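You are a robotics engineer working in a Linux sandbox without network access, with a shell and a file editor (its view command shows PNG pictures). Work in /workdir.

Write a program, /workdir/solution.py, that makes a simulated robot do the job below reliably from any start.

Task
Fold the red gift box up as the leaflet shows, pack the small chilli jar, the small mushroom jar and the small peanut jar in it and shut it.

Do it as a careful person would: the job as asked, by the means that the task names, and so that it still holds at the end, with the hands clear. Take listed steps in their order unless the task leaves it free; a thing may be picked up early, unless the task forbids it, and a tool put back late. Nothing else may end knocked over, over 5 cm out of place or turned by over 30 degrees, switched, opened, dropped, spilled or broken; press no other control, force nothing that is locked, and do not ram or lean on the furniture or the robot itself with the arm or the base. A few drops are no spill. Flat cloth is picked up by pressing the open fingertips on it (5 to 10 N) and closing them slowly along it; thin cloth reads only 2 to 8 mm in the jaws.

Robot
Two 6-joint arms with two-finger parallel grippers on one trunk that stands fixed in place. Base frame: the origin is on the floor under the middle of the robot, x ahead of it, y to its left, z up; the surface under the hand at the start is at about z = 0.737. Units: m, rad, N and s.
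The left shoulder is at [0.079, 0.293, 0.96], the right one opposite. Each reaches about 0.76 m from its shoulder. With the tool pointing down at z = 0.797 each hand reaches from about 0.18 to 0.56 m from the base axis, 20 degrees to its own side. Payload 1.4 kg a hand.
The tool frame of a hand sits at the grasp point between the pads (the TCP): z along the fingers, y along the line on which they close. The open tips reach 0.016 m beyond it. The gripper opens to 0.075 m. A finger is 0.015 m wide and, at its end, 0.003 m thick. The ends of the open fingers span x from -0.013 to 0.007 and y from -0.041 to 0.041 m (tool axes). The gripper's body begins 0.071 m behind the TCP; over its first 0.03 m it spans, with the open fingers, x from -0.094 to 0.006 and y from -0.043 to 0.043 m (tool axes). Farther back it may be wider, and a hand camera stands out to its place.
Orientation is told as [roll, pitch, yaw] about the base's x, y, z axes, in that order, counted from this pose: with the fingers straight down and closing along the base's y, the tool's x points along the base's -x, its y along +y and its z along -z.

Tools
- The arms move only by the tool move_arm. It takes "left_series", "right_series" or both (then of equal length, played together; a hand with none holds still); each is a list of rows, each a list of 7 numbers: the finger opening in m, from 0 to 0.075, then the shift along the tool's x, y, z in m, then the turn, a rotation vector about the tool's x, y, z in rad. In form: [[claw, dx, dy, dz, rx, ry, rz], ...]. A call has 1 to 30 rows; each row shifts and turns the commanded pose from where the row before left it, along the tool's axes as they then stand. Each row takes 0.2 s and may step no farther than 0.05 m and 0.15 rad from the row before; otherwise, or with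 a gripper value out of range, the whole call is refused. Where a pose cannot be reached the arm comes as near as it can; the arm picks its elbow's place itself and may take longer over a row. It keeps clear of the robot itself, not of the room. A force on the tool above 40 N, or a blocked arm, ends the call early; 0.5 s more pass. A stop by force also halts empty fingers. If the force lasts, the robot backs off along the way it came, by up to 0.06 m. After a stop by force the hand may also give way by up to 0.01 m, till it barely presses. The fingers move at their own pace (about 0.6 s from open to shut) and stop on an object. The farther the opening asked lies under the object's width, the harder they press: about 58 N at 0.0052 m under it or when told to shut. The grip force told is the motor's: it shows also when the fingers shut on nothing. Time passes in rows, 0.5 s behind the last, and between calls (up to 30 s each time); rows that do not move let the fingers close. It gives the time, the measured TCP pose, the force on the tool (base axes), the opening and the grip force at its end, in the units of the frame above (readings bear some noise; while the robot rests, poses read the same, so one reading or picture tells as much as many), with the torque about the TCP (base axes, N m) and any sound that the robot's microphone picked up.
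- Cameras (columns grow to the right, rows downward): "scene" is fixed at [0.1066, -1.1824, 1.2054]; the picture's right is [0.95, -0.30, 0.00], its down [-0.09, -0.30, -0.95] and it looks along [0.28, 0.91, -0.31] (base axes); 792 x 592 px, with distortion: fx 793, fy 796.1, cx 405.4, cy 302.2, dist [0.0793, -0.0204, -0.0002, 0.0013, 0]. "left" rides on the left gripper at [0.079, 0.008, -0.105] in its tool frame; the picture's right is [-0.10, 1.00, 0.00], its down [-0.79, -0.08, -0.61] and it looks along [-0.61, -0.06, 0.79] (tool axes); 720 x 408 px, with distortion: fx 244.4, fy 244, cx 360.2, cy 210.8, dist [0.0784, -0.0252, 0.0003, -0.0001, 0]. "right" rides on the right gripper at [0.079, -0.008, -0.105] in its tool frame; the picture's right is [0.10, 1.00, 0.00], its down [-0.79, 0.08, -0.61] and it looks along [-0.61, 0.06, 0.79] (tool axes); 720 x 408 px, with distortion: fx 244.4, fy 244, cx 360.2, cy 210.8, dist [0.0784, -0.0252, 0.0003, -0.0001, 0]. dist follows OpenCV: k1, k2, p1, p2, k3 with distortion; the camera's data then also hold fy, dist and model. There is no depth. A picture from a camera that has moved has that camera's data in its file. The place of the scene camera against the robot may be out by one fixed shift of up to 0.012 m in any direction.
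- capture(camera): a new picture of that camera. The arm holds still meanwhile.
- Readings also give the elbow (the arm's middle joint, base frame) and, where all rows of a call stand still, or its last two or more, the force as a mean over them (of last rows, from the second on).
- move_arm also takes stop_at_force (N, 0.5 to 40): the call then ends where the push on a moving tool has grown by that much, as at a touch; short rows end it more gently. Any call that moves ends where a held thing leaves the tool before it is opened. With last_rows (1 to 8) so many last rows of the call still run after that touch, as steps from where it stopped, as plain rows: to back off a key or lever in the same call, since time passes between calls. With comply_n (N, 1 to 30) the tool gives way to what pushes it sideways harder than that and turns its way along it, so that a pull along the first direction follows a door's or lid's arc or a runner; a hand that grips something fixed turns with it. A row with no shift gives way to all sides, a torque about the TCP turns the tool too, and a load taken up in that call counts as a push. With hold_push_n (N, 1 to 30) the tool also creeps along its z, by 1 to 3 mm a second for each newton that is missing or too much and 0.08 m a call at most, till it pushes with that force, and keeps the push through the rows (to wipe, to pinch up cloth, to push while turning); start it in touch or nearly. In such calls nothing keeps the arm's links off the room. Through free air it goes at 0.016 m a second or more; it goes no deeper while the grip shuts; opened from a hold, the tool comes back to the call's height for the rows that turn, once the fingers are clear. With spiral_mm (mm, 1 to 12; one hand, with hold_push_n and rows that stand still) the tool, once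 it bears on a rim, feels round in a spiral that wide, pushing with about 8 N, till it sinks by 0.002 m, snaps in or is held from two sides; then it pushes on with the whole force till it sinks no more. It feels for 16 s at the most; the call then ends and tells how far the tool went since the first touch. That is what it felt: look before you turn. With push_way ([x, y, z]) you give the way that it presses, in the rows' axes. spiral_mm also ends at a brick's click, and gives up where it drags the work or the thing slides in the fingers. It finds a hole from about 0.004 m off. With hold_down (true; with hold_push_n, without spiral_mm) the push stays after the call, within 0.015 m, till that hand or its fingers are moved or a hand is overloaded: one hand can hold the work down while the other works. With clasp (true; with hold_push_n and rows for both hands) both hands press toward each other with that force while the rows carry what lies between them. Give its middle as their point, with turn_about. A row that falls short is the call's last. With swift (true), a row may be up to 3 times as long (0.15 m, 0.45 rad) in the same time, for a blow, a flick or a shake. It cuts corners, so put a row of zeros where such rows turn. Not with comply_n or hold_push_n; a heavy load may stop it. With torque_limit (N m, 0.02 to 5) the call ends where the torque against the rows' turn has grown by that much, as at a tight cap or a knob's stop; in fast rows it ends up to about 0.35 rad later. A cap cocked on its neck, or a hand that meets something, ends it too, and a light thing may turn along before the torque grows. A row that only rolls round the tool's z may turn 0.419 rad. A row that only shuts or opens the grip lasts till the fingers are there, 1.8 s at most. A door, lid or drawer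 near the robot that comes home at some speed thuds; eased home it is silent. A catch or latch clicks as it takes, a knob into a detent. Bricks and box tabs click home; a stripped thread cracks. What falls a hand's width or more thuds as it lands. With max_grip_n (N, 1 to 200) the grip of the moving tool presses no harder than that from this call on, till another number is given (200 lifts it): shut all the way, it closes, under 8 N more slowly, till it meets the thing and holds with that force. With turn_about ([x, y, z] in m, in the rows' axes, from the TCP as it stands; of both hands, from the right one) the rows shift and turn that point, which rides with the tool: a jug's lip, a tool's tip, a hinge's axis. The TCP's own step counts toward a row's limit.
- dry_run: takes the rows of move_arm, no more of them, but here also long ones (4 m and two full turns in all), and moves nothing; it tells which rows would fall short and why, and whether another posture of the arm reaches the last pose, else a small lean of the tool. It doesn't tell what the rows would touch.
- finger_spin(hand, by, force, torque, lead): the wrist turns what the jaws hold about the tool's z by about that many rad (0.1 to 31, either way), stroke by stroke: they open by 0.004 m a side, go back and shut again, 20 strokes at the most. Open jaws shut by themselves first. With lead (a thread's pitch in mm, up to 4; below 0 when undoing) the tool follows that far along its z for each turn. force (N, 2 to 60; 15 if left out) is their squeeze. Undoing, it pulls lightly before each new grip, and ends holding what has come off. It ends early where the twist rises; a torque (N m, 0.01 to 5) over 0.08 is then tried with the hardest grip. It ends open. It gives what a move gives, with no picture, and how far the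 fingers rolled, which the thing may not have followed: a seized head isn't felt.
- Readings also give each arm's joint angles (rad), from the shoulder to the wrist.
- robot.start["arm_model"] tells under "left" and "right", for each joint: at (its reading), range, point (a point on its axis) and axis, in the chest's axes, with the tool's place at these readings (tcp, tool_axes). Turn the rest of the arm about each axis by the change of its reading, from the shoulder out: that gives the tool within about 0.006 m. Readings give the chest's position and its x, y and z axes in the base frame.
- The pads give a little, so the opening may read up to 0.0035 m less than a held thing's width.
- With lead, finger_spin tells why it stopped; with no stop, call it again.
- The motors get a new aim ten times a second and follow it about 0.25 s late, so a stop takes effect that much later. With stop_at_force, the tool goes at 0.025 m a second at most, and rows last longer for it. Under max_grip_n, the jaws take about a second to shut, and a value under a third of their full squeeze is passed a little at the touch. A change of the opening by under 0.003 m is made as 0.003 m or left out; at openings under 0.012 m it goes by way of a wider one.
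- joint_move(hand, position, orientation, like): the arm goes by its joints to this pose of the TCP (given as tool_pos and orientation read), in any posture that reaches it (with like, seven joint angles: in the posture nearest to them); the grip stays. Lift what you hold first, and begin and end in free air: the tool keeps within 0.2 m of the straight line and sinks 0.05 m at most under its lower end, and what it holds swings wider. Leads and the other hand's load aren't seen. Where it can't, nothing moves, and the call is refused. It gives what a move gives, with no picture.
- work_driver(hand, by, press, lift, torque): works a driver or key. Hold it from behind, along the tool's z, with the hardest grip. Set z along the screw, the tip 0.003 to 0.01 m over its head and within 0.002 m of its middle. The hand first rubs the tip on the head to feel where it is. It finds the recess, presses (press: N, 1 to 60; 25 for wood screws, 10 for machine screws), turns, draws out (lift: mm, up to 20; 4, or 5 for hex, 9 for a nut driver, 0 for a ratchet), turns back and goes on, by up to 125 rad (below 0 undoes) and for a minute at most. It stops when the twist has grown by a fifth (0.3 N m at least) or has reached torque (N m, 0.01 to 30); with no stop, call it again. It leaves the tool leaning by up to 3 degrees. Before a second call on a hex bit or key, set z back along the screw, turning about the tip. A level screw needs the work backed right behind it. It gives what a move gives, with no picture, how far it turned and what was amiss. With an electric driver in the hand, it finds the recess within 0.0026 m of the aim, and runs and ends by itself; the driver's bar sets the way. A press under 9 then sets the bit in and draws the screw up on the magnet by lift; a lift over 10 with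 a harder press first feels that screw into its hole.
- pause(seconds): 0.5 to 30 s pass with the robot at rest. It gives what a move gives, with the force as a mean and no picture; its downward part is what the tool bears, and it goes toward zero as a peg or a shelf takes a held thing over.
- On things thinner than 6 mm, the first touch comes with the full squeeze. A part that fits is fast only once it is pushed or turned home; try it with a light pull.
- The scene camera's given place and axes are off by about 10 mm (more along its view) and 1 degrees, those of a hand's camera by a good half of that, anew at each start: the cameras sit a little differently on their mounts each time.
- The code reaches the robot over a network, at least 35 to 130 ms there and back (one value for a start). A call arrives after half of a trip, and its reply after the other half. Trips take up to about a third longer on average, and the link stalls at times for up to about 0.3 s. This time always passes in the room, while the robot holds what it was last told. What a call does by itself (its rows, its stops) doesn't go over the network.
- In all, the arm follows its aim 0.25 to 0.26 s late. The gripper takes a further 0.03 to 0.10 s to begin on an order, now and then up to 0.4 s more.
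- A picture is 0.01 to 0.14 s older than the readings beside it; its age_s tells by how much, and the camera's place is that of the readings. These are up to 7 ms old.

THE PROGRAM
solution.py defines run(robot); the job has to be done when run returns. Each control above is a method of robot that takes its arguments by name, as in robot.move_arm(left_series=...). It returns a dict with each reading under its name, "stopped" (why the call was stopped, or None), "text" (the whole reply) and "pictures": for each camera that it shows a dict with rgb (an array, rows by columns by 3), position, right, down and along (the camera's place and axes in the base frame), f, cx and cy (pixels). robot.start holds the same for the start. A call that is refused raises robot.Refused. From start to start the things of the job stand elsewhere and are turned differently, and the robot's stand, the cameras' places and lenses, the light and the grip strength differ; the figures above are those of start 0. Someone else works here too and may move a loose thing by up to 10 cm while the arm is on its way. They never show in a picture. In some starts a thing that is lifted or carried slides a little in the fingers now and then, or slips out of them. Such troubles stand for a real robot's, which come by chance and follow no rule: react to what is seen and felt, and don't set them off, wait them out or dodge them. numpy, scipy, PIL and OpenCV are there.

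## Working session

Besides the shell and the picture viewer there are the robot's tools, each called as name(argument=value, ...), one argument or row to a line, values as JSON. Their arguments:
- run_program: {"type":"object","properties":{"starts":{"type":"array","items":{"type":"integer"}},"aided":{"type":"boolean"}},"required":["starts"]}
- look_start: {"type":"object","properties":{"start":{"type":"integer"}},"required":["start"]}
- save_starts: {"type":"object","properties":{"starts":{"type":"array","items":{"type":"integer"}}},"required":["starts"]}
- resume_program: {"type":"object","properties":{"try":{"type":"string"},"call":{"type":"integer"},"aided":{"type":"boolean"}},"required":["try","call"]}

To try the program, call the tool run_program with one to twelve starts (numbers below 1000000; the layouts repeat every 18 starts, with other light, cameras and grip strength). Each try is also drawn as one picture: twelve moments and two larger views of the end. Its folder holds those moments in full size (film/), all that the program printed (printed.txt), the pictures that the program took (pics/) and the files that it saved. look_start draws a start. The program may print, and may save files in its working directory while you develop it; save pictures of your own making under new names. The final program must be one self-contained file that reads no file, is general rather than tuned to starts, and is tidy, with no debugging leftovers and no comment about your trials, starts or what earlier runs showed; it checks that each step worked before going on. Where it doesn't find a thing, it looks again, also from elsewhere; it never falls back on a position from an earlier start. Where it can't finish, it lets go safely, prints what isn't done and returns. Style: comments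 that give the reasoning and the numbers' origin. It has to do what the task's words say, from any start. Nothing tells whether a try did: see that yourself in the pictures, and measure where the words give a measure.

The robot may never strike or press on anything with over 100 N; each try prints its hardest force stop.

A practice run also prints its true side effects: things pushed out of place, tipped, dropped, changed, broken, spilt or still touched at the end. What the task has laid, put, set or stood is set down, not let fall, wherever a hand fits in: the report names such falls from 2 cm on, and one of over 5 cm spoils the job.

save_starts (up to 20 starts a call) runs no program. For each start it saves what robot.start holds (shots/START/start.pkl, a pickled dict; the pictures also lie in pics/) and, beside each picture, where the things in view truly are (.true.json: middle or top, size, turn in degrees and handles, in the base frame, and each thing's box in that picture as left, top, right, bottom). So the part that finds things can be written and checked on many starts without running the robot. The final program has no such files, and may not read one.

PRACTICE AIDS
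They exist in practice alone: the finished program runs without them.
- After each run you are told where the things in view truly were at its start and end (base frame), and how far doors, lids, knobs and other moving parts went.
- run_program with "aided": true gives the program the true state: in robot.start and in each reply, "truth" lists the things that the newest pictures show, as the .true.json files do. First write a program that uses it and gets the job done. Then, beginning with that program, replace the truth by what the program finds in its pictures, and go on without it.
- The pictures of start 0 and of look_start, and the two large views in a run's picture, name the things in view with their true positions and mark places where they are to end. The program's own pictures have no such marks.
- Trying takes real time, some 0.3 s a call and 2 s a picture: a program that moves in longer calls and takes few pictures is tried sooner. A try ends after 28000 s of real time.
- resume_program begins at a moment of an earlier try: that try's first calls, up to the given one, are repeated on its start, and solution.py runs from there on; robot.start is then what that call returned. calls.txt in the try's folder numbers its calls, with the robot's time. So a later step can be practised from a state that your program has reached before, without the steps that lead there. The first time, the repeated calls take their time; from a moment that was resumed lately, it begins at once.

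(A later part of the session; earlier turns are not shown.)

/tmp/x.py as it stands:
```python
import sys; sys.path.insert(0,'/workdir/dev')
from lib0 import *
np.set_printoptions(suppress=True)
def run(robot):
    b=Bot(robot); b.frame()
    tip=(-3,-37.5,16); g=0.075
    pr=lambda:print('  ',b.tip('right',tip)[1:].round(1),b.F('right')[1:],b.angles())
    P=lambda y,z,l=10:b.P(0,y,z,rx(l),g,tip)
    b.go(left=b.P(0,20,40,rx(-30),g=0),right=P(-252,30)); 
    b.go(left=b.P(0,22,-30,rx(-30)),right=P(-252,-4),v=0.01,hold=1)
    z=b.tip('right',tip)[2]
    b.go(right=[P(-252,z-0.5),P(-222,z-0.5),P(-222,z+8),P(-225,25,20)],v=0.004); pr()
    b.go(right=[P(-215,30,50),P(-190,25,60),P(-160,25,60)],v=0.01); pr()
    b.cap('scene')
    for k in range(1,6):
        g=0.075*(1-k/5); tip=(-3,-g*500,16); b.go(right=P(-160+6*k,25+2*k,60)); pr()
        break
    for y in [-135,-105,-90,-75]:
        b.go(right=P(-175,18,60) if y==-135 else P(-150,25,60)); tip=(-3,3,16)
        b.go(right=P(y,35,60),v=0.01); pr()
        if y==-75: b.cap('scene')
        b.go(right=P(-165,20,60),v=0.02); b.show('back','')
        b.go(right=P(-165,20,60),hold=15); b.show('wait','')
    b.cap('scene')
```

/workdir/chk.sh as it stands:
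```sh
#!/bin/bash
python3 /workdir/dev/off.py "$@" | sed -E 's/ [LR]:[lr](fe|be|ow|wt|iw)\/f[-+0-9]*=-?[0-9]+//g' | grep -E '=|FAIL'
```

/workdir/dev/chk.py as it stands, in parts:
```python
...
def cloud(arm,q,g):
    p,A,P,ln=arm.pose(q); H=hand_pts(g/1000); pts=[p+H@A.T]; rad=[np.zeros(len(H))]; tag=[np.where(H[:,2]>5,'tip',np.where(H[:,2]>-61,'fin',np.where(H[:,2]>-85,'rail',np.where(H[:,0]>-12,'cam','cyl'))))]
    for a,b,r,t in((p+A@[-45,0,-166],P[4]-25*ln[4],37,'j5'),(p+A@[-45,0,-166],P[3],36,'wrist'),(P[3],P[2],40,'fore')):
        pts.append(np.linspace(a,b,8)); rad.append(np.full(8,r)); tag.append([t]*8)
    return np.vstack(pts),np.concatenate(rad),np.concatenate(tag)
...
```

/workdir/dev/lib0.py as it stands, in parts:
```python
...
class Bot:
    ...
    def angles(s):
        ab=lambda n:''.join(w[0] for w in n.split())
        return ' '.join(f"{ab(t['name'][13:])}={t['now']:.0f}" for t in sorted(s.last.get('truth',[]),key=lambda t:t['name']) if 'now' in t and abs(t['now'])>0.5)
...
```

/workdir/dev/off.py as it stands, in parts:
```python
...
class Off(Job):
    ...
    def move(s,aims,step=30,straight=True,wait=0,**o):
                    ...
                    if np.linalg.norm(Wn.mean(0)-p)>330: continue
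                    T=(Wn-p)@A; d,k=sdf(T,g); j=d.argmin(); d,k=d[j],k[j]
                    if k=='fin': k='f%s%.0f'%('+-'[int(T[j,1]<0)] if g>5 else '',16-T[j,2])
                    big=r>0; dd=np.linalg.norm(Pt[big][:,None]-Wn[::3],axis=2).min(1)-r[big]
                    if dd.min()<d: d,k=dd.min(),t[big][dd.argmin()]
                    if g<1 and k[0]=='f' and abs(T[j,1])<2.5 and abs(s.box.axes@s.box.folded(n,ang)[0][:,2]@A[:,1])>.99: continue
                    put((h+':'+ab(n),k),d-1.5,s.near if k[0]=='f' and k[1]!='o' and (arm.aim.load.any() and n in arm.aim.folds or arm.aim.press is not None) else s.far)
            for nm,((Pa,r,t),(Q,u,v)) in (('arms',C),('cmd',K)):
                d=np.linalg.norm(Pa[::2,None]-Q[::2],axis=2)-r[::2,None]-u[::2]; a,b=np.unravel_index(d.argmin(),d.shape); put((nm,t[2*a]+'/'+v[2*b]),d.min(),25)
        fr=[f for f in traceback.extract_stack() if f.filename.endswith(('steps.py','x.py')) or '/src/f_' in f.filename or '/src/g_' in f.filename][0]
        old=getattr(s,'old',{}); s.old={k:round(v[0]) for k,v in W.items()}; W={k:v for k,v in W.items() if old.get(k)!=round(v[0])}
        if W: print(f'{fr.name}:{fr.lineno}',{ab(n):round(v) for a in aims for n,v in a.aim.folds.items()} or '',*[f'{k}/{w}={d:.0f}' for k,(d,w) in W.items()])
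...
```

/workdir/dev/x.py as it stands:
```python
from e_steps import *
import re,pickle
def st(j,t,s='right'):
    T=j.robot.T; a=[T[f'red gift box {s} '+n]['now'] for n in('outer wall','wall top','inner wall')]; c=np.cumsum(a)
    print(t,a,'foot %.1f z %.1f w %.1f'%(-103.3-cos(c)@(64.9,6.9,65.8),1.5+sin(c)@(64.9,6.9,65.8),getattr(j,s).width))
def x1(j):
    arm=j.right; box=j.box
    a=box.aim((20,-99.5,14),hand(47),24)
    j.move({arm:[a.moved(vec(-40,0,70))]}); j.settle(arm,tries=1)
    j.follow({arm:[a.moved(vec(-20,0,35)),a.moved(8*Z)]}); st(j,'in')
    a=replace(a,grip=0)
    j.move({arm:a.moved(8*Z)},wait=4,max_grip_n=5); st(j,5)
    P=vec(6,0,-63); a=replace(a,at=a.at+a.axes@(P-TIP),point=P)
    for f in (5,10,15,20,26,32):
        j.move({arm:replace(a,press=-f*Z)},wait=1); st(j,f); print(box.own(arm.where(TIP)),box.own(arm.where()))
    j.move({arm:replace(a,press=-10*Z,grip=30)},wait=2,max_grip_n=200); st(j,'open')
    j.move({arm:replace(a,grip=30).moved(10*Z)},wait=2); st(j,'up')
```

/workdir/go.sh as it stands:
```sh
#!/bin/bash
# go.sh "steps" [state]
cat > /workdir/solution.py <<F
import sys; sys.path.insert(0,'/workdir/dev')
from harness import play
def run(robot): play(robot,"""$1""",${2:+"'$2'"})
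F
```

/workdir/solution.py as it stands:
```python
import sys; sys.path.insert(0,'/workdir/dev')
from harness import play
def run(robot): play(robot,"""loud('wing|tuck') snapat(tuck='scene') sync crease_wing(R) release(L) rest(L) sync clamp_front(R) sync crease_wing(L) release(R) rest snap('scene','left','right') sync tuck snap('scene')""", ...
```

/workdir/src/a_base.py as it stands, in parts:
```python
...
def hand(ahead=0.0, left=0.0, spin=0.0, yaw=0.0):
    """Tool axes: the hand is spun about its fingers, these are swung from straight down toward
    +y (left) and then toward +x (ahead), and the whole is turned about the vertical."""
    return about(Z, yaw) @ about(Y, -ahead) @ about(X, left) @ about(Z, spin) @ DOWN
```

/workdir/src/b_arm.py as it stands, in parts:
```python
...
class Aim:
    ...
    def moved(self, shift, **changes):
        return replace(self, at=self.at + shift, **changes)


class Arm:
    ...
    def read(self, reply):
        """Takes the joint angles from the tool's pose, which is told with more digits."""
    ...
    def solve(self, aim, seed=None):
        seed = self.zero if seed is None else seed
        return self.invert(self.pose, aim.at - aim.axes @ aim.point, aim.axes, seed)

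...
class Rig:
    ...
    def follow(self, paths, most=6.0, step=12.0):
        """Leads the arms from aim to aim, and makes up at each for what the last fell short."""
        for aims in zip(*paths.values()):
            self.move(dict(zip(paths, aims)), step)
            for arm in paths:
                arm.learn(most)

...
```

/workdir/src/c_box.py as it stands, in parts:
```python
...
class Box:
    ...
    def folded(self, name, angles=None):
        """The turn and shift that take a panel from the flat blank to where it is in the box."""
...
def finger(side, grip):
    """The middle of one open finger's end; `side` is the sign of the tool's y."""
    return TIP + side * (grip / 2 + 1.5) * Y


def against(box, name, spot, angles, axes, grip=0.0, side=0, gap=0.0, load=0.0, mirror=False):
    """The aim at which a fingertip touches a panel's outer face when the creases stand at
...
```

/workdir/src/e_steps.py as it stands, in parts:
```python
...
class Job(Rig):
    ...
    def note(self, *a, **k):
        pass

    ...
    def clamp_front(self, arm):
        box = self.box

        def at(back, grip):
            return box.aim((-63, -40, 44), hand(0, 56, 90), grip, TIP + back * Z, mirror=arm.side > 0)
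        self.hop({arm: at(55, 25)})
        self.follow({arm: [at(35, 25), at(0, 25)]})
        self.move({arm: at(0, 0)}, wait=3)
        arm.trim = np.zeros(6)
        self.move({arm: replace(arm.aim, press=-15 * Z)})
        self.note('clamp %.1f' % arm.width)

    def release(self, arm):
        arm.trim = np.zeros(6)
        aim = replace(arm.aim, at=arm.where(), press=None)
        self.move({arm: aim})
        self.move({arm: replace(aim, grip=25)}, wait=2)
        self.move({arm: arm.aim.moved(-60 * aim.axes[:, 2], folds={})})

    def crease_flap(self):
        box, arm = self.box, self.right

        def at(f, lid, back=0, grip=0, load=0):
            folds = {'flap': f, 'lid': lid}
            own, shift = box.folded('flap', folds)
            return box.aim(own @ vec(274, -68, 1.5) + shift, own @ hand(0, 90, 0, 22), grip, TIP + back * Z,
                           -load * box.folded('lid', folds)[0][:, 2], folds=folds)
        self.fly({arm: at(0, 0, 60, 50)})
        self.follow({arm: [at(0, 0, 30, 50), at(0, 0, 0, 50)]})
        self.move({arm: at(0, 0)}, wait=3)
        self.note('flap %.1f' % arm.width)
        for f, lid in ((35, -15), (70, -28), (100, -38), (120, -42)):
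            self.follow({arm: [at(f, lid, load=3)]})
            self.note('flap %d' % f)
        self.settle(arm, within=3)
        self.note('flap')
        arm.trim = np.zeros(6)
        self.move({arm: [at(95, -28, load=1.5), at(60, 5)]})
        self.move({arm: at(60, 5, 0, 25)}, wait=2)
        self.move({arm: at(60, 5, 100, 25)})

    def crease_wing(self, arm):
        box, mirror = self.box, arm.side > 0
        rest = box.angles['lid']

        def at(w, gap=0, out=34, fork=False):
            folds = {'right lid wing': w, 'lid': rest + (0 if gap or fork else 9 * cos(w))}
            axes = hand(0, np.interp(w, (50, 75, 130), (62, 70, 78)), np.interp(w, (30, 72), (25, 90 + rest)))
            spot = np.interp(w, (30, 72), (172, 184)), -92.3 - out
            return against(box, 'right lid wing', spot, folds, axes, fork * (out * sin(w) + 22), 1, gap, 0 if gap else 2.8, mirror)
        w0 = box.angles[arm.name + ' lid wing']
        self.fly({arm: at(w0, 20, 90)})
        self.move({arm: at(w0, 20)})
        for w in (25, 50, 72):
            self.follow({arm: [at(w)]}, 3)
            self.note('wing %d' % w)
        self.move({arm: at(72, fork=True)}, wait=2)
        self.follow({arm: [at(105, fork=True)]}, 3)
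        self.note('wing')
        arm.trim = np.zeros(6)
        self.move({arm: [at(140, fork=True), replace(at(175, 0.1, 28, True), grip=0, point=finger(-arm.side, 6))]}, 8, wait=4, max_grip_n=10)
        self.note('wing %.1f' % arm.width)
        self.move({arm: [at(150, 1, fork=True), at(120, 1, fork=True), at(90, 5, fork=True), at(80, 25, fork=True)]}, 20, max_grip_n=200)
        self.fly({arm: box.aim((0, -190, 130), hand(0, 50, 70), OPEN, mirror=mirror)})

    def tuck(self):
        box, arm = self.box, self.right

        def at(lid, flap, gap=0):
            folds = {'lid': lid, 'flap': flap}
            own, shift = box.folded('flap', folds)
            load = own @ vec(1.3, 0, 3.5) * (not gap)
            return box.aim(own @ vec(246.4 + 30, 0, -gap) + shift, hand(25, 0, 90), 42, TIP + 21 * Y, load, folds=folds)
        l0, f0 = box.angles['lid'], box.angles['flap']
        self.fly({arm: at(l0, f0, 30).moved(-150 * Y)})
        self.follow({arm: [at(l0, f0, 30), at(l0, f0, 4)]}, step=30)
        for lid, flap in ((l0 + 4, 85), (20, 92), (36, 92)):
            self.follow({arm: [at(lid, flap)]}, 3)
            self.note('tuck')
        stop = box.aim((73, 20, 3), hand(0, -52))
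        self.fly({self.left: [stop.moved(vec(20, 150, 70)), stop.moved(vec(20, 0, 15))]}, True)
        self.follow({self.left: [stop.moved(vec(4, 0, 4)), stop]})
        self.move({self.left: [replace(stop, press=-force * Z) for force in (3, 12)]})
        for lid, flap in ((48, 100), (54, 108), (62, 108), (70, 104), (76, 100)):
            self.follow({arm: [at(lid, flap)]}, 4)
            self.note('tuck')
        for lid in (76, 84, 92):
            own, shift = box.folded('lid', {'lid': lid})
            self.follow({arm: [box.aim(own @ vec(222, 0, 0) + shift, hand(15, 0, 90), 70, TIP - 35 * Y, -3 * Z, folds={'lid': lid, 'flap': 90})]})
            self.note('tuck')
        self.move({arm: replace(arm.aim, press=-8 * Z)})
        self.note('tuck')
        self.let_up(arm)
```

```bash
cd /workdir
python3 - <<'E'
p='src/e_steps.py'; s=open(p).read()
a=s.index("    def crease_wing(self, arm):"); b=s.index("    def tuck(self):")
s=s[:a]+'''    def crease_wings(self):
        box = self.box
        lid = box.angles['lid']

        def pinch(w, back=0, grip=0):
            folds = {'right lid wing': w}
            own, shift = box.folded('right lid wing', folds)
            return {arm: [box.aim(own @ vec(180, -120, 1.5) + shift, own @ hand(0, 90, 0, np.interp(w, (0, 70), (26, 12))), grip, TIP + back * Z, mirror=arm.side > 0, folds=folds)] for arm in self.arms}
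        self.fly(pinch(12, 55, 50))
        self.follow(pinch(8, 0, 50))
        self.move(pinch(8), wait=3)
        self.note('wing %.1f %.1f' % (self.left.width, self.right.width))
        for w in (50, 98):
            self.follow(pinch(w))
        self.note('wing')
        self.move(pinch(48))
        self.move(pinch(48, 0, 20), wait=2)
        self.move(pinch(48, 45, 20))

    def squeeze_wings(self):
        box = self.box

        def at(w, gap=0, out=34):
            axes = hand(0, np.interp(w - gap, (30, 75, 130), (66, 72, 78)), 90 + box.angles['lid'])
            return {arm: [against(box, 'right lid wing', (186, -92.3 - out), {'right lid wing': w}, axes, out * sin(w) + 22, 1, gap, 0 if gap else 2.8, arm.side > 0)] for arm in self.arms}
        self.fly(at(48, 18, 70), True)
        self.follow(at(48, 10))
        for w in (75, 105):
            self.follow(at(w), 3)
            self.note('wing %d' % w)
        self.move({arm: at(140)[arm] + [replace(at(175, 0.1, 28)[arm][0], grip=0, point=finger(-arm.side, 6))] for arm in self.arms}, 8, wait=4, max_grip_n=10)
        self.note('wing %.1f %.1f' % (self.left.width, self.right.width))
        for arm in self.arms:
            arm.trim = np.zeros(6)
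        self.move({arm: [at(*w)[arm][0] for w in ((150, 1), (120, 1), (90, 5), (80, 45))] for arm in self.arms}, 20, max_grip_n=200)

'''+s[b:]
s=s.replace("((35, -15), (70, -28), (100, -38), (120, -42))","((35, -12), (70, -22), (108, -30))")
s=s.replace("self.move({arm: [at(95, -28, load=1.5), at(60, 5)]})","self.move({arm: [at(85, -20, load=1.5), at(53, -6)]})").replace("at(60, 5, 0, 25)","at(53, -6, 0, 25)").replace("at(60, 5, 100, 25)","at(53, -6, 100, 25)")
s=s.replace("(62, 108), (70, 104), (76, 100))","(62, 108), (70, 104))").replace("for lid in (76, 84, 92):","for lid in (71, 82, 92):").replace("hand(15, 0, 90), 70","hand(6, 0, 90), 70")
open(p,'w').write(s)
E
./chk.sh "crease_wings squeeze_wings set(lw=95) rest" X=372 bw=90 fw=88 fe=90 be=90 ow=90 wt=90 iw=90 rlw=13 far=8 f=54 l=-7
./go.sh "loud('flap|wing|tuck') sync clamp_front(L) sync crease_flap release(L) rest(L) sync crease_wings sync squeeze_wings rest snap('scene','left','right') sync tuck snap('scene')" 067_start12/s372.pkl
```

```text
squeeze_wings:419 {'llw': 175, 'rlw': 175} L:llw/f--0=-1 R:rlw/f+-1=-0
squeeze_wings:423 {'llw': 80, 'rlw': 80} L:llw/f--2=2 R:rlw/f+-2=2
```

resume_program(
  try="067_start12",
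  call=372,
  aided=true,
)

```text
start 12: the program ran to its end; ended at 553 s after 8 calls; force stops 0; side effects: giftbox front is still touched; picture: runs/070_start12/film.png
truly, at the start (base frame, m): red gift box middle [0.41, 0.004, 0.737], turned -94.0 degrees; small chilli jar middle [0.498, 0.3, 0.755], turned -107.0 degrees; red gift box inside top [0.413, 0.003, 0.738], turned -94.0 degrees; small mushroom jar middle [0.661, 0.23, 0.755], turned -100.0 degrees; small peanut jar middle [0.446, -0.357, 0.755], turned 10.0 degrees; red gift box right front ear middle [0.309, -0.118, 0.737], turned to -0.0 degrees (shut 90.0, open 0.0); red gift box left front ear middle [0.325, 0.137, 0.737], turned to -0.0 degrees (shut 90.0, open 0.0); red gift box front wall middle [0.316, 0.01, 0.737], turned to 0.0 degrees (shut 90.0, open 0.0); red gift box right outer wall middle [0.401, -0.132, 0.737], turned to 0.0 degrees (shut 90.0, open 0.0); red gift box left outer wall middle [0.418, 0.139, 0.737], turned to 0.0 degrees (shut 90.0, open 0.0); red gift box left wall top middle [0.421, 0.175, 0.737], turned to 0.0 degrees (shut 90.0, open 0.0); red gift box right wall top middle [0.399, -0.168, 0.737], turned to 0.0 degrees (shut 90.0, open 0.0); red gift box left inner wall middle [0.423, 0.21, 0.737], turned to 0.0 degrees (shut 90.0, open 0.0); red gift box right inner wall middle [0.396, -0.203, 0.737], turned to 0.0 degrees (shut 90.0, open 0.0); red gift box right back ear middle [0.494, -0.129, 0.737], turned to 0.0 degrees (shut 90.0, open 0.0); red gift box left back ear middle [0.51, 0.125, 0.737], turned to 0.0 degrees (shut 90.0, open 0.0)
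truly, at the end (base frame, m): red gift box middle [0.41, -0.133, 0.737], turned -75.0 degrees; small chilli jar middle [0.421, -0.075, 0.758], turned -97.0 degrees; red gift box inside top [0.413, -0.132, 0.738], turned -75.0 degrees; small mushroom jar middle [0.367, 0.008, 0.755], turned -103.0 degrees; small peanut jar middle [0.435, -0.168, 0.758], turned 30.0 degrees; red gift box left front ear middle [0.35, -0.045, 0.768], turned to 89.5 degrees (shut 90.0, open 0.0); red gift box front wall middle [0.35, -0.149, 0.769], turned to 89.6 degrees (shut 90.0, open 0.0); red gift box left inner wall middle [0.384, -0.04, 0.77], turned to 90.9 degrees (shut 90.0, open 0.0); red gift box left wall top middle [0.383, -0.036, 0.802], turned to 88.5 degrees (shut 90.0, open 0.0); red gift box left outer wall middle [0.382, -0.033, 0.77], turned to 89.6 degrees (shut 90.0, open 0.0); red gift box back wall middle [0.469, -0.117, 0.77], turned to 89.8 degrees (shut 90.0, open 0.0); red gift box lid middle [0.469, -0.116, 0.862], turned to 0.1 degrees (shut 90.0, open 0.0); red gift box left lid wing middle [0.439, -0.004, 0.863], turned to 0.0 degrees (shut 90.0, open 0.0); red gift box right front ear middle [0.403, -0.238, 0.768], turned to 89.6 degrees (shut 90.0, open 0.0); red gift box right wall top middle [0.436, -0.229, 0.802], turned to 81.9 degrees (shut 90.0, open 0.0); red gift box right inner wall middle [0.435, -0.226, 0.771], turned to 97.4 degrees (shut 90.0, open 0.0)
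truly, parts that move: red gift box right front ear turns from 90 (shut) to 0 (open) degrees: -0 at the start, -0 to 89.6 on the way, 89.6 at the end; red gift box left front ear turns from 90 (shut) to 0 (open) degrees: -0 at the start, -0 to 89.5 on the way, 89.5 at the end; red gift box front wall turns from 90 (shut) to 0 (open) degrees: 0 at the start, 0 to 89.6 on the way, 89.6 at the end; red gift box right outer wall turns from 90 (shut) to 0 (open) degrees: 0 at the start, 0 to 89.6 on the way, 89.6 at the end; red gift box left outer wall turns from 90 (shut) to 0 (open) degrees: 0 at the start, 0 to 89.6 on the way, 89.6 at the end; red gift box left wall top turns from 90 (shut) to 0 (open) degrees: 0 at the start, 0 to 89.1 on the way, 88.5 at the end; red gift box right wall top turns from 90 (shut) to 0 (open) degrees: 0 at the start, 0 to 81.9 on the way, 81.9 at the end; red gift box left inner wall turns from 90 (shut) to 0 (open) degrees: 0 at the start, 0 to 90.9 on the way, 90.9 at the end
379 == clamp_front(L) t=13
Failed('the right hand does not reach [ 478. -184.  951.]') [('crease_flap', 375), ('fly', 283), ('move', 221), ('plan', 142)]
379 fail Le(2,-5,4)F(-0,2,-14) Re(-0,-1,0)F(0,0,0)
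```

```bash
cd /workdir && ls runs/070_start12/film; tail -12 runs/070_start12/calls.txt | cut -c1-150; sed -n '370,373p' runs/067_start12/calls.txt | cut -c1-150; python3 -c "
import cv2,glob,numpy as np
f=sorted(glob.glob('runs/070_start12/film/*'))
cv2.imwrite('out/a.png',np.hstack([cv2.imread(x)[150:500,150:600] for x in (f[0],f[5],f[-1])]))"
```

```text
00_466s.png
01_466s.png
02_492s.png
03_492s.png
04_521s.png
05_521s.png
06_550s.png
07_550s.png
08_553s.png
09_553s.png
10_553s.png
11_553s.png
369 536.4 s move_arm
370 537.2 s move_arm
371 538.6 s move_arm
372 541.5 s move_arm
373 542.3 s move_arm
374 546.1 s move_arm
375 547.4 s move_arm
376 548.4 s move_arm
377 549.6 s move_arm
378 551.0 s move_arm
379 552.8 s move_arm
380 553.0 s capture
370 536.7 s move_arm
371 537.9 s move_arm
372 540.7 s move_arm
373 541.5 s move_arm
```

View /workdir/out/a.png

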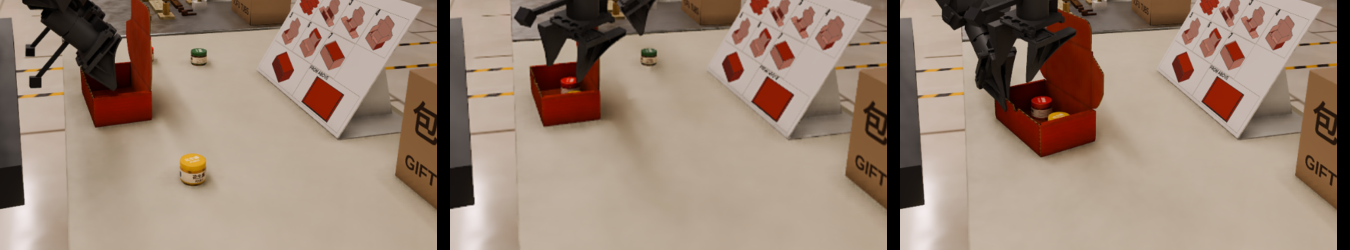

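```bash
cd /workdir && python3 -c "
import numpy as np
T=[np.array([float(l.split()[1]) for l in open(f'runs/{r}_start12/calls.txt') if l[0].isdigit()][:374]) for r in ('067','068','069','070')]
for k in (1,2,3):
  d=np.diff(T[k]-T[0]); print([(int(i+2),round(float(d[i]),1),float(T[0][i+1])) for i in np.nonzero(abs(d)>.15)[0]])
"; head -3 runs/070_start12/calls.txt
```

```text
[]
[]
[(364, 0.6, 526.7), (371, 0.2, 537.9), (374, -0.9, 546.2)]
1 1.4 s move_arm
2 1.5 s capture
3 1.7 s capture
```

```bash
cd /workdir; ./go.sh "loud('flap|wing|tuck') sync pack(L,'mushroom',(-16,0),33) sync clamp_front(L) sync crease_flap release(L) rest(L) sync crease_wings sync squeeze_wings rest snap('scene','left','right') sync tuck snap('scene')" 067_start12/s357.pkl
```

```text
(no output)
```

resume_program(
  try="067_start12",
  call=357,
  aided=true,
)

```text
start 12: the program ran to its end; ended at 619 s after 55 calls; force stops 0; side effects: none; picture: runs/071_start12/film.png
truly, at the start (base frame, m): red gift box middle [0.41, 0.004, 0.737], turned -94.0 degrees; small chilli jar middle [0.498, 0.3, 0.755], turned -107.0 degrees; red gift box inside top [0.413, 0.003, 0.738], turned -94.0 degrees; small mushroom jar middle [0.661, 0.23, 0.755], turned -100.0 degrees; small peanut jar middle [0.446, -0.357, 0.755], turned 10.0 degrees; red gift box right front ear middle [0.309, -0.118, 0.737], turned to -0.0 degrees (shut 90.0, open 0.0); red gift box left front ear middle [0.325, 0.137, 0.737], turned to -0.0 degrees (shut 90.0, open 0.0); red gift box front wall middle [0.316, 0.01, 0.737], turned to 0.0 degrees (shut 90.0, open 0.0); red gift box right outer wall middle [0.401, -0.132, 0.737], turned to 0.0 degrees (shut 90.0, open 0.0); red gift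 box left outer wall middle [0.418, 0.139, 0.737], turned to 0.0 degrees (shut 90.0, open 0.0); red gift box left wall top middle [0.421, 0.175, 0.737], turned to 0.0 degrees (shut 90.0, open 0.0); red gift box right wall top middle [0.399, -0.168, 0.737], turned to 0.0 degrees (shut 90.0, open 0.0); red gift box left inner wall middle [0.423, 0.21, 0.737], turned to 0.0 degrees (shut 90.0, open 0.0); red gift box right inner wall middle [0.396, -0.203, 0.737], turned to 0.0 degrees (shut 90.0, open 0.0); red gift box right back ear middle [0.494, -0.129, 0.737], turned to 0.0 degrees (shut 90.0, open 0.0); red gift box left back ear middle [0.51, 0.125, 0.737], turned to 0.0 degrees (shut 90.0, open 0.0)
truly, at the end (base frame, m): red gift box middle [0.369, 0.119, 0.737], turned -83.0 degrees; small chilli jar middle [0.385, 0.172, 0.758], turned -99.0 degrees; red gift box inside top [0.373, 0.12, 0.738], turned -83.0 degrees; small mushroom jar middle [0.352, 0.118, 0.758], turned -84.0 degrees; small peanut jar middle [0.394, 0.075, 0.758], turned 22.0 degrees; red gift box left lid wing middle [0.397, 0.216, 0.864], turned to 89.7 degrees (shut 90.0, open 0.0); red gift box left wall top middle [0.357, 0.219, 0.802], turned to 89.0 degrees (shut 90.0, open 0.0); red gift box right lid wing middle [0.428, 0.018, 0.864], turned to 49.3 degrees (shut 90.0, open 0.0); red gift box tuck flap middle [0.418, 0.126, 0.945], turned to 40.0 degrees (shut 90.0, open 0.0); red gift box left outer wall middle [0.356, 0.222, 0.77], turned to 89.6 degrees (shut 90.0, open 0.0); red gift box left inner wall middle [0.357, 0.215, 0.77], turned to 90.4 degrees (shut 90.0, open 0.0); red gift box lid middle [0.432, 0.127, 0.862], turned to -4.3 degrees (shut 90.0, open 0.0);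 red gift box right wall top middle [0.382, 0.02, 0.802], turned to 81.8 degrees (shut 90.0, open 0.0); red gift box front wall middle [0.308, 0.112, 0.769], turned to 89.7 degrees (shut 90.0, open 0.0); red gift box back wall middle [0.43, 0.127, 0.77], turned to 91.2 degrees (shut 90.0, open 0.0); red gift box right outer wall middle [0.382, 0.017, 0.77], turned to 89.6 degrees (shut 90.0, open 0.0)
truly, parts that move: red gift box right front ear turns from 90 (shut) to 0 (open) degrees: -0 at the start, -0 to 89.6 on the way, 89.6 at the end; red gift box left front ear turns from 90 (shut) to 0 (open) degrees: -0 at the start, -0 to 89.5 on the way, 89.5 at the end; red gift box front wall turns from 90 (shut) to 0 (open) degrees: 0 at the start, 0 to 89.7 on the way, 89.7 at the end; red gift box right outer wall turns from 90 (shut) to 0 (open) degrees: 0 at the start, 0 to 89.6 on the way, 89.6 at the end; red gift box left outer wall turns from 90 (shut) to 0 (open) degrees: 0 at the start, 0 to 89.6 on the way, 89.6 at the end; red gift box left wall top turns from 90 (shut) to 0 (open) degrees: 0 at the start, 0 to 89.1 on the way, 89 at the end; red gift box right wall top turns from 90 (shut) to 0 (open) degrees: 0 at the start, 0 to 81.9 on the way, 81.8 at the end; red gift box left inner wall turns from 90 (shut) to 0 (open) degrees: 0 at the start, 0 to 90.4 on the way, 90.4 at the end
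371 == pack(L,'mushroom',(-16,0),33) t=27
378 == clamp_front(L) t=44
382 flap 2.1 Re(-1,-0,-0)F(1,1,-0)
383 flap 35 Re(-2,-2,1)F(5,4,-3) bw=86 l=-6 f=30
384 flap 70 Re(-1,-2,0)F(6,4,-2) bw=84 l=-14 f=67
385 flap 108 Re(-2,-0,2)F(4,2,-1) l=-22 f=105 box(1,0,0,0,0)
385 flap
388 == crease_flap t=117 bw=89 l=-6 f=53
391 == release(L) t=123
392 == rest(L) t=125
395 wing 2.1 2.1 Le(1,-0,1)F(0,-0,-0) Re(1,-0,1)F(-0,1,-1) llw=8 rlw=8
397 wing Le(-1,-0,-1)F(-1,-1,1) Re(-2,-1,-1)F(-1,0,1) l=-0 llw=97 rlw=98 box(10,0,0,0,0)
400 == crease_wings t=159 l=-4 llw=48 rlw=48
403 wing 75 Le(-3,-3,1)F(-1,-2,0) Re(-2,3,2)F(-0,3,-0) l=-1 llw=61 rlw=60 box(-15,0,0,-0,0)
404 wing 105 Le(7,7,1)F(-1,-4,-1) Re(10,-8,1)F(-0,6,-1) l=-7 llw=91 rlw=85
405 wing 10.4 0.0 Le(-4,-3,-0)F(-1,-0,-1) Re(-7,4,-2)F(0,1,-0) f=19 llw=172 rlw=50 box(-4,41,0,-2,0)
406 == squeeze_wings t=181 f=40 llw=102 rlw=49 box(15,96,0,-9,3)
407 == rest t=189 bw=91 l=-4 llw=90 box(-15,107,0,7,0)
Failed('the right hand does not reach [434. 127. 966.]') [('tuck', 435), ('follow', 275), ('move', 221), ('plan', 142)]
411 fail Le(2,1,0)F(-1,-0,-1) Re(1,-1,0)F(-0,0,0) box(0,0,0,0,0)
```

```bash
cd /workdir
python3 - <<'E'
p='src/e_steps.py'; s=open(p).read()
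a=s.index("    def squeeze_wings(self):"); b=s.index("    def tuck(self):")
s=s[:a]+'''    def squeeze_wing(self, arm):
        box = self.box

        def at(w, gap=0, out=36):
            axes = hand(0, np.interp(w - gap, (30, 75), (66, 72)), 90 + box.angles['lid'])
            return against(box, 'right lid wing', (194, -92.3 - out), {'right lid wing': w}, axes, out * sin(w) + 20, 1, gap, 0 if gap else 2.8, arm.side > 0)
        self.fly({arm: at(48, 18, 68)}, True)
        self.follow({arm: [at(48, 10)]})
        for w in (75, 105, 135):
            self.follow({arm: [at(w)]}, 3)
            self.note('wing %d' % w)
        self.move({arm: replace(at(175, 0.1, 30), grip=0, point=finger(-arm.side, 6))}, 8, wait=4, max_grip_n=10)
        self.note('wing %.1f' % arm.width)
        arm.trim = np.zeros(6)
        self.move({arm: at(135, 1)}, wait=1, max_grip_n=200)
        self.move({arm: [at(110, 1), at(90, 5), at(85, 50)]}, 20)

'''+s[b:]
s=s.replace("((35, -12), (70, -22), (108, -30))","((35, -8), (70, -18), (101, -24))").replace("own @ vec(274, -68, 1.5)","own @ vec(282, -72, 1.5)")
s=s.replace("at(85, -20, load=1.5)","at(80, -16, load=1.5)").replace("at(53, -6","at(48, -4")
open(p,'w').write(s)
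E
./chk.sh "crease_wings clamp_front(R) squeeze_wing(L) set(llw=93) release(R) rest(R) clamp_front(L) squeeze_wing(R) set(rlw=93) crease_flap release(L) rest" X=372 bw=90 fw=88 fe=90 be=90 ow=90 wt=90 iw=90 rlw=13 far=8
./go.sh "loud('flap|wing|tuck') sync crease_wings sync clamp_front(R) sync squeeze_wing(L) release(R) rest(R) sync clamp_front(L) sync squeeze_wing(R) sync crease_flap release(L) rest snap('scene','left','right') sync tuck snap('scene')" 071_start12/s371.pkl
```

```text
clamp_front:353  R:rlw/f--3=3
squeeze_wing:422 {'llw': 135} L:llw/f--1=1
rest:34  R:rlw/f-59=-3
clamp_front:353  L:llw/f+-7=7
squeeze_wing:422 {'rlw': 135} R:rlw/f+-2=1
squeeze_wing:423 {'rlw': 85} R:rlw/f+-3=2
crease_flap:380 {'f': 101, 'l': -24} R:rlw/f21=2
crease_flap:385 {'f': 48, 'l': -4} R:rlw/f17=5
```

```bash
cd /workdir && sed -i 's/self.hop({arm: at(55, 25)})/self.fly({arm: at(130, 25)})/; s/self.follow({arm: \[at(35, 25), at(0, 25)\]})/self.follow({arm: [at(50, 25), at(0, 25)]}, step=25)/; s/arm.aim.moved(-60 \* aim.axes\[:, 2\], folds={})/arm.aim.moved(-130 * aim.axes[:, 2], folds={})/' src/e_steps.py
./chk.sh "_crease_wings clamp_front(R) _squeeze_wing(L) set(llw=93) release(R) rest(R) clamp_front(L) squeeze_wing(R) set(rlw=93) _crease_flap release(L) rest" X=372 bw=90 fw=88 fe=90 be=90 ow=90 wt=90 iw=90 rlw=13 far=12
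```

```text
clamp_front:354  R:fw/f+-0=10
release:364  R:fw/f+47=10
clamp_front:354  L:fw/f--0=10
squeeze_wing:415 {'rlw': 48} R:rlw/f+-6=10
squeeze_wing:422 {'rlw': 135} R:rlw/f+-2=1
squeeze_wing:423 {'rlw': 85} R:rlw/f+-3=2
release:364  L:fw/f-47=10
```

resume_program(
  try="071_start12",
  call=371,
  aided=true,
)

```text
start 12: the program ran to its end; ended at 654 s after 65 calls; force stops 0; side effects: giftbox lid is still touched; giftbox flap is still touched; picture: runs/072_start12/film.png
truly, at the start (base frame, m): red gift box middle [0.41, 0.004, 0.737], turned -94.0 degrees; small chilli jar middle [0.498, 0.3, 0.755], turned -107.0 degrees; red gift box inside top [0.413, 0.003, 0.738], turned -94.0 degrees; small mushroom jar middle [0.661, 0.23, 0.755], turned -100.0 degrees; small peanut jar middle [0.446, -0.357, 0.755], turned 10.0 degrees; red gift box right front ear middle [0.309, -0.118, 0.737], turned to -0.0 degrees (shut 90.0, open 0.0); red gift box left front ear middle [0.325, 0.137, 0.737], turned to -0.0 degrees (shut 90.0, open 0.0); red gift box front wall middle [0.316, 0.01, 0.737], turned to 0.0 degrees (shut 90.0, open 0.0); red gift box right outer wall middle [0.401, -0.132, 0.737], turned to 0.0 degrees (shut 90.0, open 0.0); red gift box left outer wall middle [0.418, 0.139, 0.737], turned to 0.0 degrees (shut 90.0, open 0.0); red gift box left wall top middle [0.421, 0.175, 0.737], turned to 0.0 degrees (shut 90.0, open 0.0); red gift box right wall top middle [0.399, -0.168, 0.737], turned to 0.0 degrees (shut 90.0, open 0.0); red gift box left inner wall middle [0.423, 0.21, 0.737], turned to 0.0 degrees (shut 90.0, open 0.0); red gift box right inner wall middle [0.396, -0.203, 0.737], turned to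 0.0 degrees (shut 90.0, open 0.0); red gift box right back ear middle [0.494, -0.129, 0.737], turned to 0.0 degrees (shut 90.0, open 0.0); red gift box left back ear middle [0.51, 0.125, 0.737], turned to 0.0 degrees (shut 90.0, open 0.0)
truly, at the end (base frame, m): red gift box middle [0.383, 0.012, 0.737], turned -90.0 degrees; small chilli jar middle [0.407, 0.058, 0.758], turned -109.0 degrees; small mushroom jar middle [0.369, 0.011, 0.758], turned -94.0 degrees; small peanut jar middle [0.403, -0.035, 0.758], turned 14.0 degrees; red gift box tuck flap middle [0.377, 0.012, 0.896], turned to 105.2 degrees (shut 90.0, open 0.0); red gift box back wall middle [0.444, 0.012, 0.77], turned to 91.2 degrees (shut 90.0, open 0.0); red gift box lid middle [0.422, 0.012, 0.858], turned to 19.9 degrees (shut 90.0, open 0.0); red gift box left inner wall middle [0.383, 0.108, 0.77], turned to 89.9 degrees (shut 90.0, open 0.0); red gift box left outer wall middle [0.382, 0.115, 0.77], turned to 89.6 degrees (shut 90.0, open 0.0); red gift box left wall top middle [0.382, 0.112, 0.802], turned to 89.9 degrees (shut 90.0, open 0.0); red gift box left lid wing middle [0.399, 0.111, 0.85], turned to 73.6 degrees (shut 90.0, open 0.0); red gift box right lid wing middle [0.4, -0.088, 0.85], turned to 71.1 degrees (shut 90.0, open 0.0); red gift box left front ear middle [0.349, 0.112, 0.768], turned to 89.5 degrees (shut 90.0, open 0.0); red gift box front wall middle [0.322, 0.012, 0.769], turned to 90.2 degrees (shut 90.0, open 0.0); red gift box right wall top middle [0.383, -0.088, 0.802], turned to 90.2 degrees (shut 90.0, open 0.0); red gift box right inner wall middle [0.383, -0.085, 0.77], turned to 89.5 degrees (shut 90.0, open 0.0)
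truly, parts that move: red gift box right front ear turns from 90 (shut) to 0 (open) degrees: -0 at the start, -0 to -0 on the way, -0 at the end; red gift box left front ear turns from 90 (shut) to 0 (open) degrees: -0 at the start, -0 to 89.5 on the way, 89.5 at the end; red gift box front wall turns from 90 (shut) to 0 (open) degrees: 0 at the start, 0 to 90.2 on the way, 90.2 at the end; red gift box right outer wall turns from 90 (shut) to 0 (open) degrees: 0 at the start, 0 to 89.6 on the way, 89.6 at the end; red gift box left outer wall turns from 90 (shut) to 0 (open) degrees: 0 at the start, 0 to 89.6 on the way, 89.6 at the end; red gift box left wall top turns from 90 (shut) to 0 (open) degrees: 0 at the start, 0 to 89.9 on the way, 89.9 at the end; red gift box right wall top turns from 90 (shut) to 0 (open) degrees: 0 at the start, 0 to 90.2 on the way, 90.2 at the end; red gift box left inner wall turns from 90 (shut) to 0 (open) degrees: 0 at the start, 0 to 90.3 on the way, 89.9 at the end
374 wing 2.1 2.1 Le(1,-0,1)F(-0,-1,-1) Re(1,-1,1)F(1,2,-1) llw=7 rlw=9 box(2,-0,0,0,0)
376 wing Le(-0,-1,-2)F(0,-1,1) Re(-2,-1,-1)F(-0,1,1) bw=91 l=7 llw=97 rlw=98 box(11,-0,0,0,0)
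379 == crease_wings t=37 bw=91 l=1 llw=48 rlw=48
384 == clamp_front(R) t=47
387 wing 75 Le(-3,-4,2)F(0,-2,-0) llw=80
388 wing 105 Le(3,-1,3)F(0,-2,-0) l=-1 llw=102
389 wing 135 Le(7,3,1)F(0,-2,-1) bw=89 l=-4 llw=125
390 wing 17.9 Le(-4,4,-4)F(-1,-1,-0) l=1 llw=150
392 == squeeze_wing(L) t=81 l=-1 llw=76
395 == release(R) t=87
396 == rest(R) t=90
401 == clamp_front(L) t=100
404 wing 75 Re(-3,2,1)F(-2,2,-0) l=1 rlw=78
405 wing 105 Re(2,1,1)F(1,3,-1) l=-1 rlw=106
406 wing 135 Re(5,-3,1)F(1,3,-0) l=-4 rlw=129
407 wing 23.4 Re(-6,-2,-4)F(1,2,-0) l=-2 rlw=146
409 == squeeze_wing(R) t=131 bw=89 rlw=74
413 flap 2.1 Re(1,-1,1)F(-0,1,-1)
414 flap 35 Re(0,-1,0)F(5,3,-2) bw=87 l=-5 f=33
415 flap 70 Re(-2,-2,1)F(6,4,-2) bw=85 l=-11 f=67
416 flap 101 Re(-1,-1,1)F(5,3,-1) l=-17 f=99
416 flap
419 == crease_flap t=187 bw=89 l=-4 f=50
422 == release(L) t=195
423 == rest t=199
430 tuck Re(-9,1,2)F(-0,0,-4) l=8 f=74
431 tuck Re(10,1,9)F(-0,0,-5) bw=91 l=16 f=89
432 tuck Re(15,3,10)F(-1,0,-6) l=20 f=105 rwt=90 riw=90
Failed('a move ended early: left hand out of reach, approached as far as the arm can: row 1 (row 1: the arm would meet the other arm; short by 0.008 m and 0.0 rad)') [('tuck', 441), ('follow', 275), ('move', 226), ('play', 258)]
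435 fail Le(0,0,0)F(0,0,0) Re(15,2,10)F(-1,0,-6) bw=91 l=20 f=105 llw=74 rwt=90 riw=90 rlw=71
```

```bash
cd /workdir
cat > dev/t.py <<'E'
from off import *
j=Off(383,dict(bw=90,fw=88,fe=90,be=90,ow=90,wt=90,iw=90,lw=90)); box=j.box; box.origin[1]=12
def at(lid,flap,y=0,h=(25,0,90)):
    own,sh=box.folded('flap',{'lid':lid,'flap':flap}); return box.aim(own@vec(276.4,y,0)+sh,hand(*h),42,TIP+21*Y)
def ap(aL,aR):
    (Pa,r,t),(Q,u,v)=[cloud(a,a.solve(m)[0],m.grip) for a,m in((L,aL),(R,aR))]
    d=np.linalg.norm(Pa[:,None]-Q,axis=2)-r[:,None]-u; a,b=np.unravel_index(d.argmin(),d.shape); return '%d%s/%s'%(d.min(),t[a],v[b])
for y,h in ((0,(25,0,90)),(-20,(25,0,90)),(0,(25,25,90)),(0,(25,40,90))):
  for st in (hand(0,-52),hand(0,-58,0,25)):
    print(y,h,[ap(box.aim((77,20,7),st),at(l,f,y,h)) for l,f in((0,50),(36,92),(54,108),(70,104),(90,90))],R.solve(at(-4,50,y,h).moved(25*Z))[1].round())
E
python3 dev/t.py
```

```text
0 (25, 0, 90) ['59fore/rail', '38fore/j5', '38fore/j5', '48fore/j5', '29cam/fin'] 0.0
0 (25, 0, 90) ['77fore/rail', '43fore/j5', '37fore/j5', '35cam/fin', '11cam/fin'] 0.0
-20 (25, 0, 90) ['79fore/rail', '58fore/j5', '58fore/j5', '66fore/j5', '44cam/fin'] 0.0
-20 (25, 0, 90) ['96fore/rail', '64fore/j5', '58fore/j5', '45cam/fin', '20cam/fin'] 0.0
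0 (25, 25, 90) ['103fore/fin', '101fore/fin', '101rail/tip', '94cam/tip', '77cam/fin'] 0.0
0 (25, 25, 90) ['117fore/fin', '85cam/tip', '63cam/tip', '57cam/fin', '45cam/fin'] 0.0
0 (25, 40, 90) ['130rail/tip', '113rail/tip', '102rail/tip', '96cam/tip', '97cam/fin'] 0.0
0 (25, 40, 90) ['131rail/tip', '86cam/tip', '65cam/tip', '61cam/tip', '58cam/fin'] 0.0
```

```bash
cd /workdir && sed -i 's/hand(25, 0, 90), 42, TIP + 21 \* Y/hand(25, 25, 90), 42, vec(7, 21, 16)/; s/hand(6, 0, 90), 70, TIP - 35 \* Y/hand(6, 25, 90), 70, vec(7, -35, 16)/; s/8, wait=4, max_grip_n=10)/8, wait=3)/; s/self.move({arm: at(135, 1)}, wait=1, max_grip_n=200)/self.move({arm: at(135, 1)}, wait=1)/' src/e_steps.py; sed -i "s/put((nm,t\[2\*a\]+'\/'+v\[2\*b\]),d.min(),25)/put((nm,t[2*a]+'\/'+v[2*b]),d.min(),45 if r[2*a]+u[2*b]>0 else 25)/" dev/off.py
./chk.sh "tuck" X=383 bw=90 fw=88 fe=90 be=90 ow=90 wt=90 iw=90 lw=93 far=8 f=50
./go.sh "loud('wing.*[.]|tuck') sync squeeze_wing(L) release(R) rest(R) sync clamp_front(L) sync squeeze_wing(R) sync crease_flap release(L) rest snap('scene','left','right') sync tuck snap('scene')" 072_start12/s384.pkl
```

```text
tuck:435 {'l': 0, 'f': 50} R:f/f+4=2
tuck:441  L:bw/f5=8 L:l/f77=8 L:low/rail=8
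tuck:441  L:bw/f79=4 L:l/f78=4 L:low/rail=4 L:lwt/rail=8 L:liw/rail=8 L:llw/rail=6
tuck:444 {'l': 48, 'f': 100} L:llw/rail=7
tuck:452 {'l': 92, 'f': 90} R:l/f--0=1
```

resume_program(
  try="072_start12",
  call=384,
  aided=true,
)

```text
start 12: the program ran to its end; ended at 664 s after 62 calls; force stops 0; side effects: giftbox lid is still touched; picture: runs/073_start12/film.png
truly, at the start (base frame, m): red gift box middle [0.41, 0.004, 0.737], turned -94.0 degrees; small chilli jar middle [0.498, 0.3, 0.755], turned -107.0 degrees; red gift box inside top [0.413, 0.003, 0.738], turned -94.0 degrees; small mushroom jar middle [0.661, 0.23, 0.755], turned -100.0 degrees; small peanut jar middle [0.446, -0.357, 0.755], turned 10.0 degrees; red gift box right front ear middle [0.309, -0.118, 0.737], turned to -0.0 degrees (shut 90.0, open 0.0); red gift box left front ear middle [0.325, 0.137, 0.737], turned to -0.0 degrees (shut 90.0, open 0.0); red gift box front wall middle [0.316, 0.01, 0.737], turned to 0.0 degrees (shut 90.0, open 0.0); red gift box right outer wall middle [0.401, -0.132, 0.737], turned to 0.0 degrees (shut 90.0, open 0.0); red gift box left outer wall middle [0.418, 0.139, 0.737], turned to 0.0 degrees (shut 90.0, open 0.0); red gift box left wall top middle [0.421, 0.175, 0.737], turned to 0.0 degrees (shut 90.0, open 0.0); red gift box right wall top middle [0.399, -0.168, 0.737], turned to 0.0 degrees (shut 90.0, open 0.0); red gift box left inner wall middle [0.423, 0.21, 0.737], turned to 0.0 degrees (shut 90.0, open 0.0); red gift box right inner wall middle [0.396, -0.203, 0.737], turned to 0.0 degrees (shut 90.0, open 0.0); red gift box right back ear middle [0.494, -0.129, 0.737], turned to 0.0 degrees (shut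 90.0, open 0.0); red gift box left back ear middle [0.51, 0.125, 0.737], turned to 0.0 degrees (shut 90.0, open 0.0)
truly, at the end (base frame, m): red gift box middle [0.386, 0.012, 0.737], turned -89.0 degrees; small chilli jar middle [0.41, 0.059, 0.758], turned -109.0 degrees; small mushroom jar middle [0.371, 0.011, 0.758], turned -94.0 degrees; small peanut jar middle [0.406, -0.034, 0.758], turned 14.0 degrees; red gift box tuck flap middle [0.314, 0.011, 0.857], turned to 41.9 degrees (shut 90.0, open 0.0); red gift box back wall middle [0.447, 0.013, 0.77], turned to 91.2 degrees (shut 90.0, open 0.0); red gift box lid middle [0.394, 0.012, 0.832], turned to 58.3 degrees (shut 90.0, open 0.0); red gift box left inner wall middle [0.385, 0.108, 0.77], turned to 90.3 degrees (shut 90.0, open 0.0); red gift box left outer wall middle [0.385, 0.115, 0.77], turned to 89.6 degrees (shut 90.0, open 0.0); red gift box front wall middle [0.325, 0.011, 0.769], turned to 90.7 degrees (shut 90.0, open 0.0); red gift box left wall top middle [0.385, 0.112, 0.802], turned to 89.1 degrees (shut 90.0, open 0.0); red gift box left lid wing middle [0.38, 0.103, 0.812], turned to 92.3 degrees (shut 90.0, open 0.0); red gift box right lid wing middle [0.382, -0.08, 0.812], turned to 91.4 degrees (shut 90.0, open 0.0); red gift box right wall top middle [0.387, -0.088, 0.802], turned to 81.8 degrees (shut 90.0, open 0.0); red gift box right inner wall middle [0.387, -0.084, 0.771], turned to 97.5 degrees (shut 90.0, open 0.0); red gift box right outer wall middle [0.387, -0.092, 0.77], turned to 89.6 degrees (shut 90.0, open 0.0)
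truly, parts that move: red gift box right front ear turns from 90 (shut) to 0 (open) degrees: -0 at the start, -0 to -0 on the way, -0 at the end; red gift box left front ear turns from 90 (shut) to 0 (open) degrees: -0 at the start, -0 to -0 on the way, -0 at the end; red gift box front wall turns from 90 (shut) to 0 (open) degrees: 0 at the start, 0 to 90.7 on the way, 90.7 at the end; red gift box right outer wall turns from 90 (shut) to 0 (open) degrees: 0 at the start, 0 to 89.6 on the way, 89.6 at the end; red gift box left outer wall turns from 90 (shut) to 0 (open) degrees: 0 at the start, 0 to 89.6 on the way, 89.6 at the end; red gift box left wall top turns from 90 (shut) to 0 (open) degrees: 0 at the start, 0 to 89.1 on the way, 89.1 at the end; red gift box right wall top turns from 90 (shut) to 0 (open) degrees: 0 at the start, 0 to 81.9 on the way, 81.8 at the end; red gift box left inner wall turns from 90 (shut) to 0 (open) degrees: 0 at the start, 0 to 90.3 on the way, 90.3 at the end
390 wing 5.2 Le(0,6,1)F(-2,-2,-1) bw=91 l=1 llw=172
392 == squeeze_wing(L) t=35 l=-0 llw=92
395 == release(R) t=41
396 == rest(R) t=44
401 == clamp_front(L) t=54
407 wing 5.7 Re(-0,-5,1)F(-0,3,-1) l=-0 rlw=172
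409 == squeeze_wing(R) t=84 rlw=91
419 == crease_flap t=136 bw=89 l=-2 f=49
422 == release(L) t=143
423 == rest t=146
430 tuck Re(-8,1,1)F(-0,0,-4) l=8 f=75
431 tuck Re(10,1,8)F(0,1,-5) bw=91 l=16 f=88
432 tuck Re(-4,-1,-4)F(2,0,-4) l=41 f=87
437 tuck Le(1,-1,1)F(-0,-1,-13) Re(-5,-3,-3)F(4,1,-4) l=54 f=80 box(5,0,0,0,0)
438 tuck Re(-5,-3,-2)F(5,1,-5) l=60 f=88
439 tuck Re(-4,-4,-4)F(6,2,-4) l=68 f=91
440 tuck Re(-2,-4,-2)F(6,2,-4) l=75 f=88
441 tuck Re(13,4,-0)F(-0,0,-1) l=67 f=55
442 tuck Re(14,6,8)F(-2,-0,-1) l=74 f=50
443 tuck Re(5,5,7)F(-1,0,-3) fw=91 l=86 f=47
444 tuck Re(5,7,6)F(-1,0,-13) f=40
445 == tuck t=185 fw=91 bw=91 l=58 f=42 box(3,-0,0,0,0)
```

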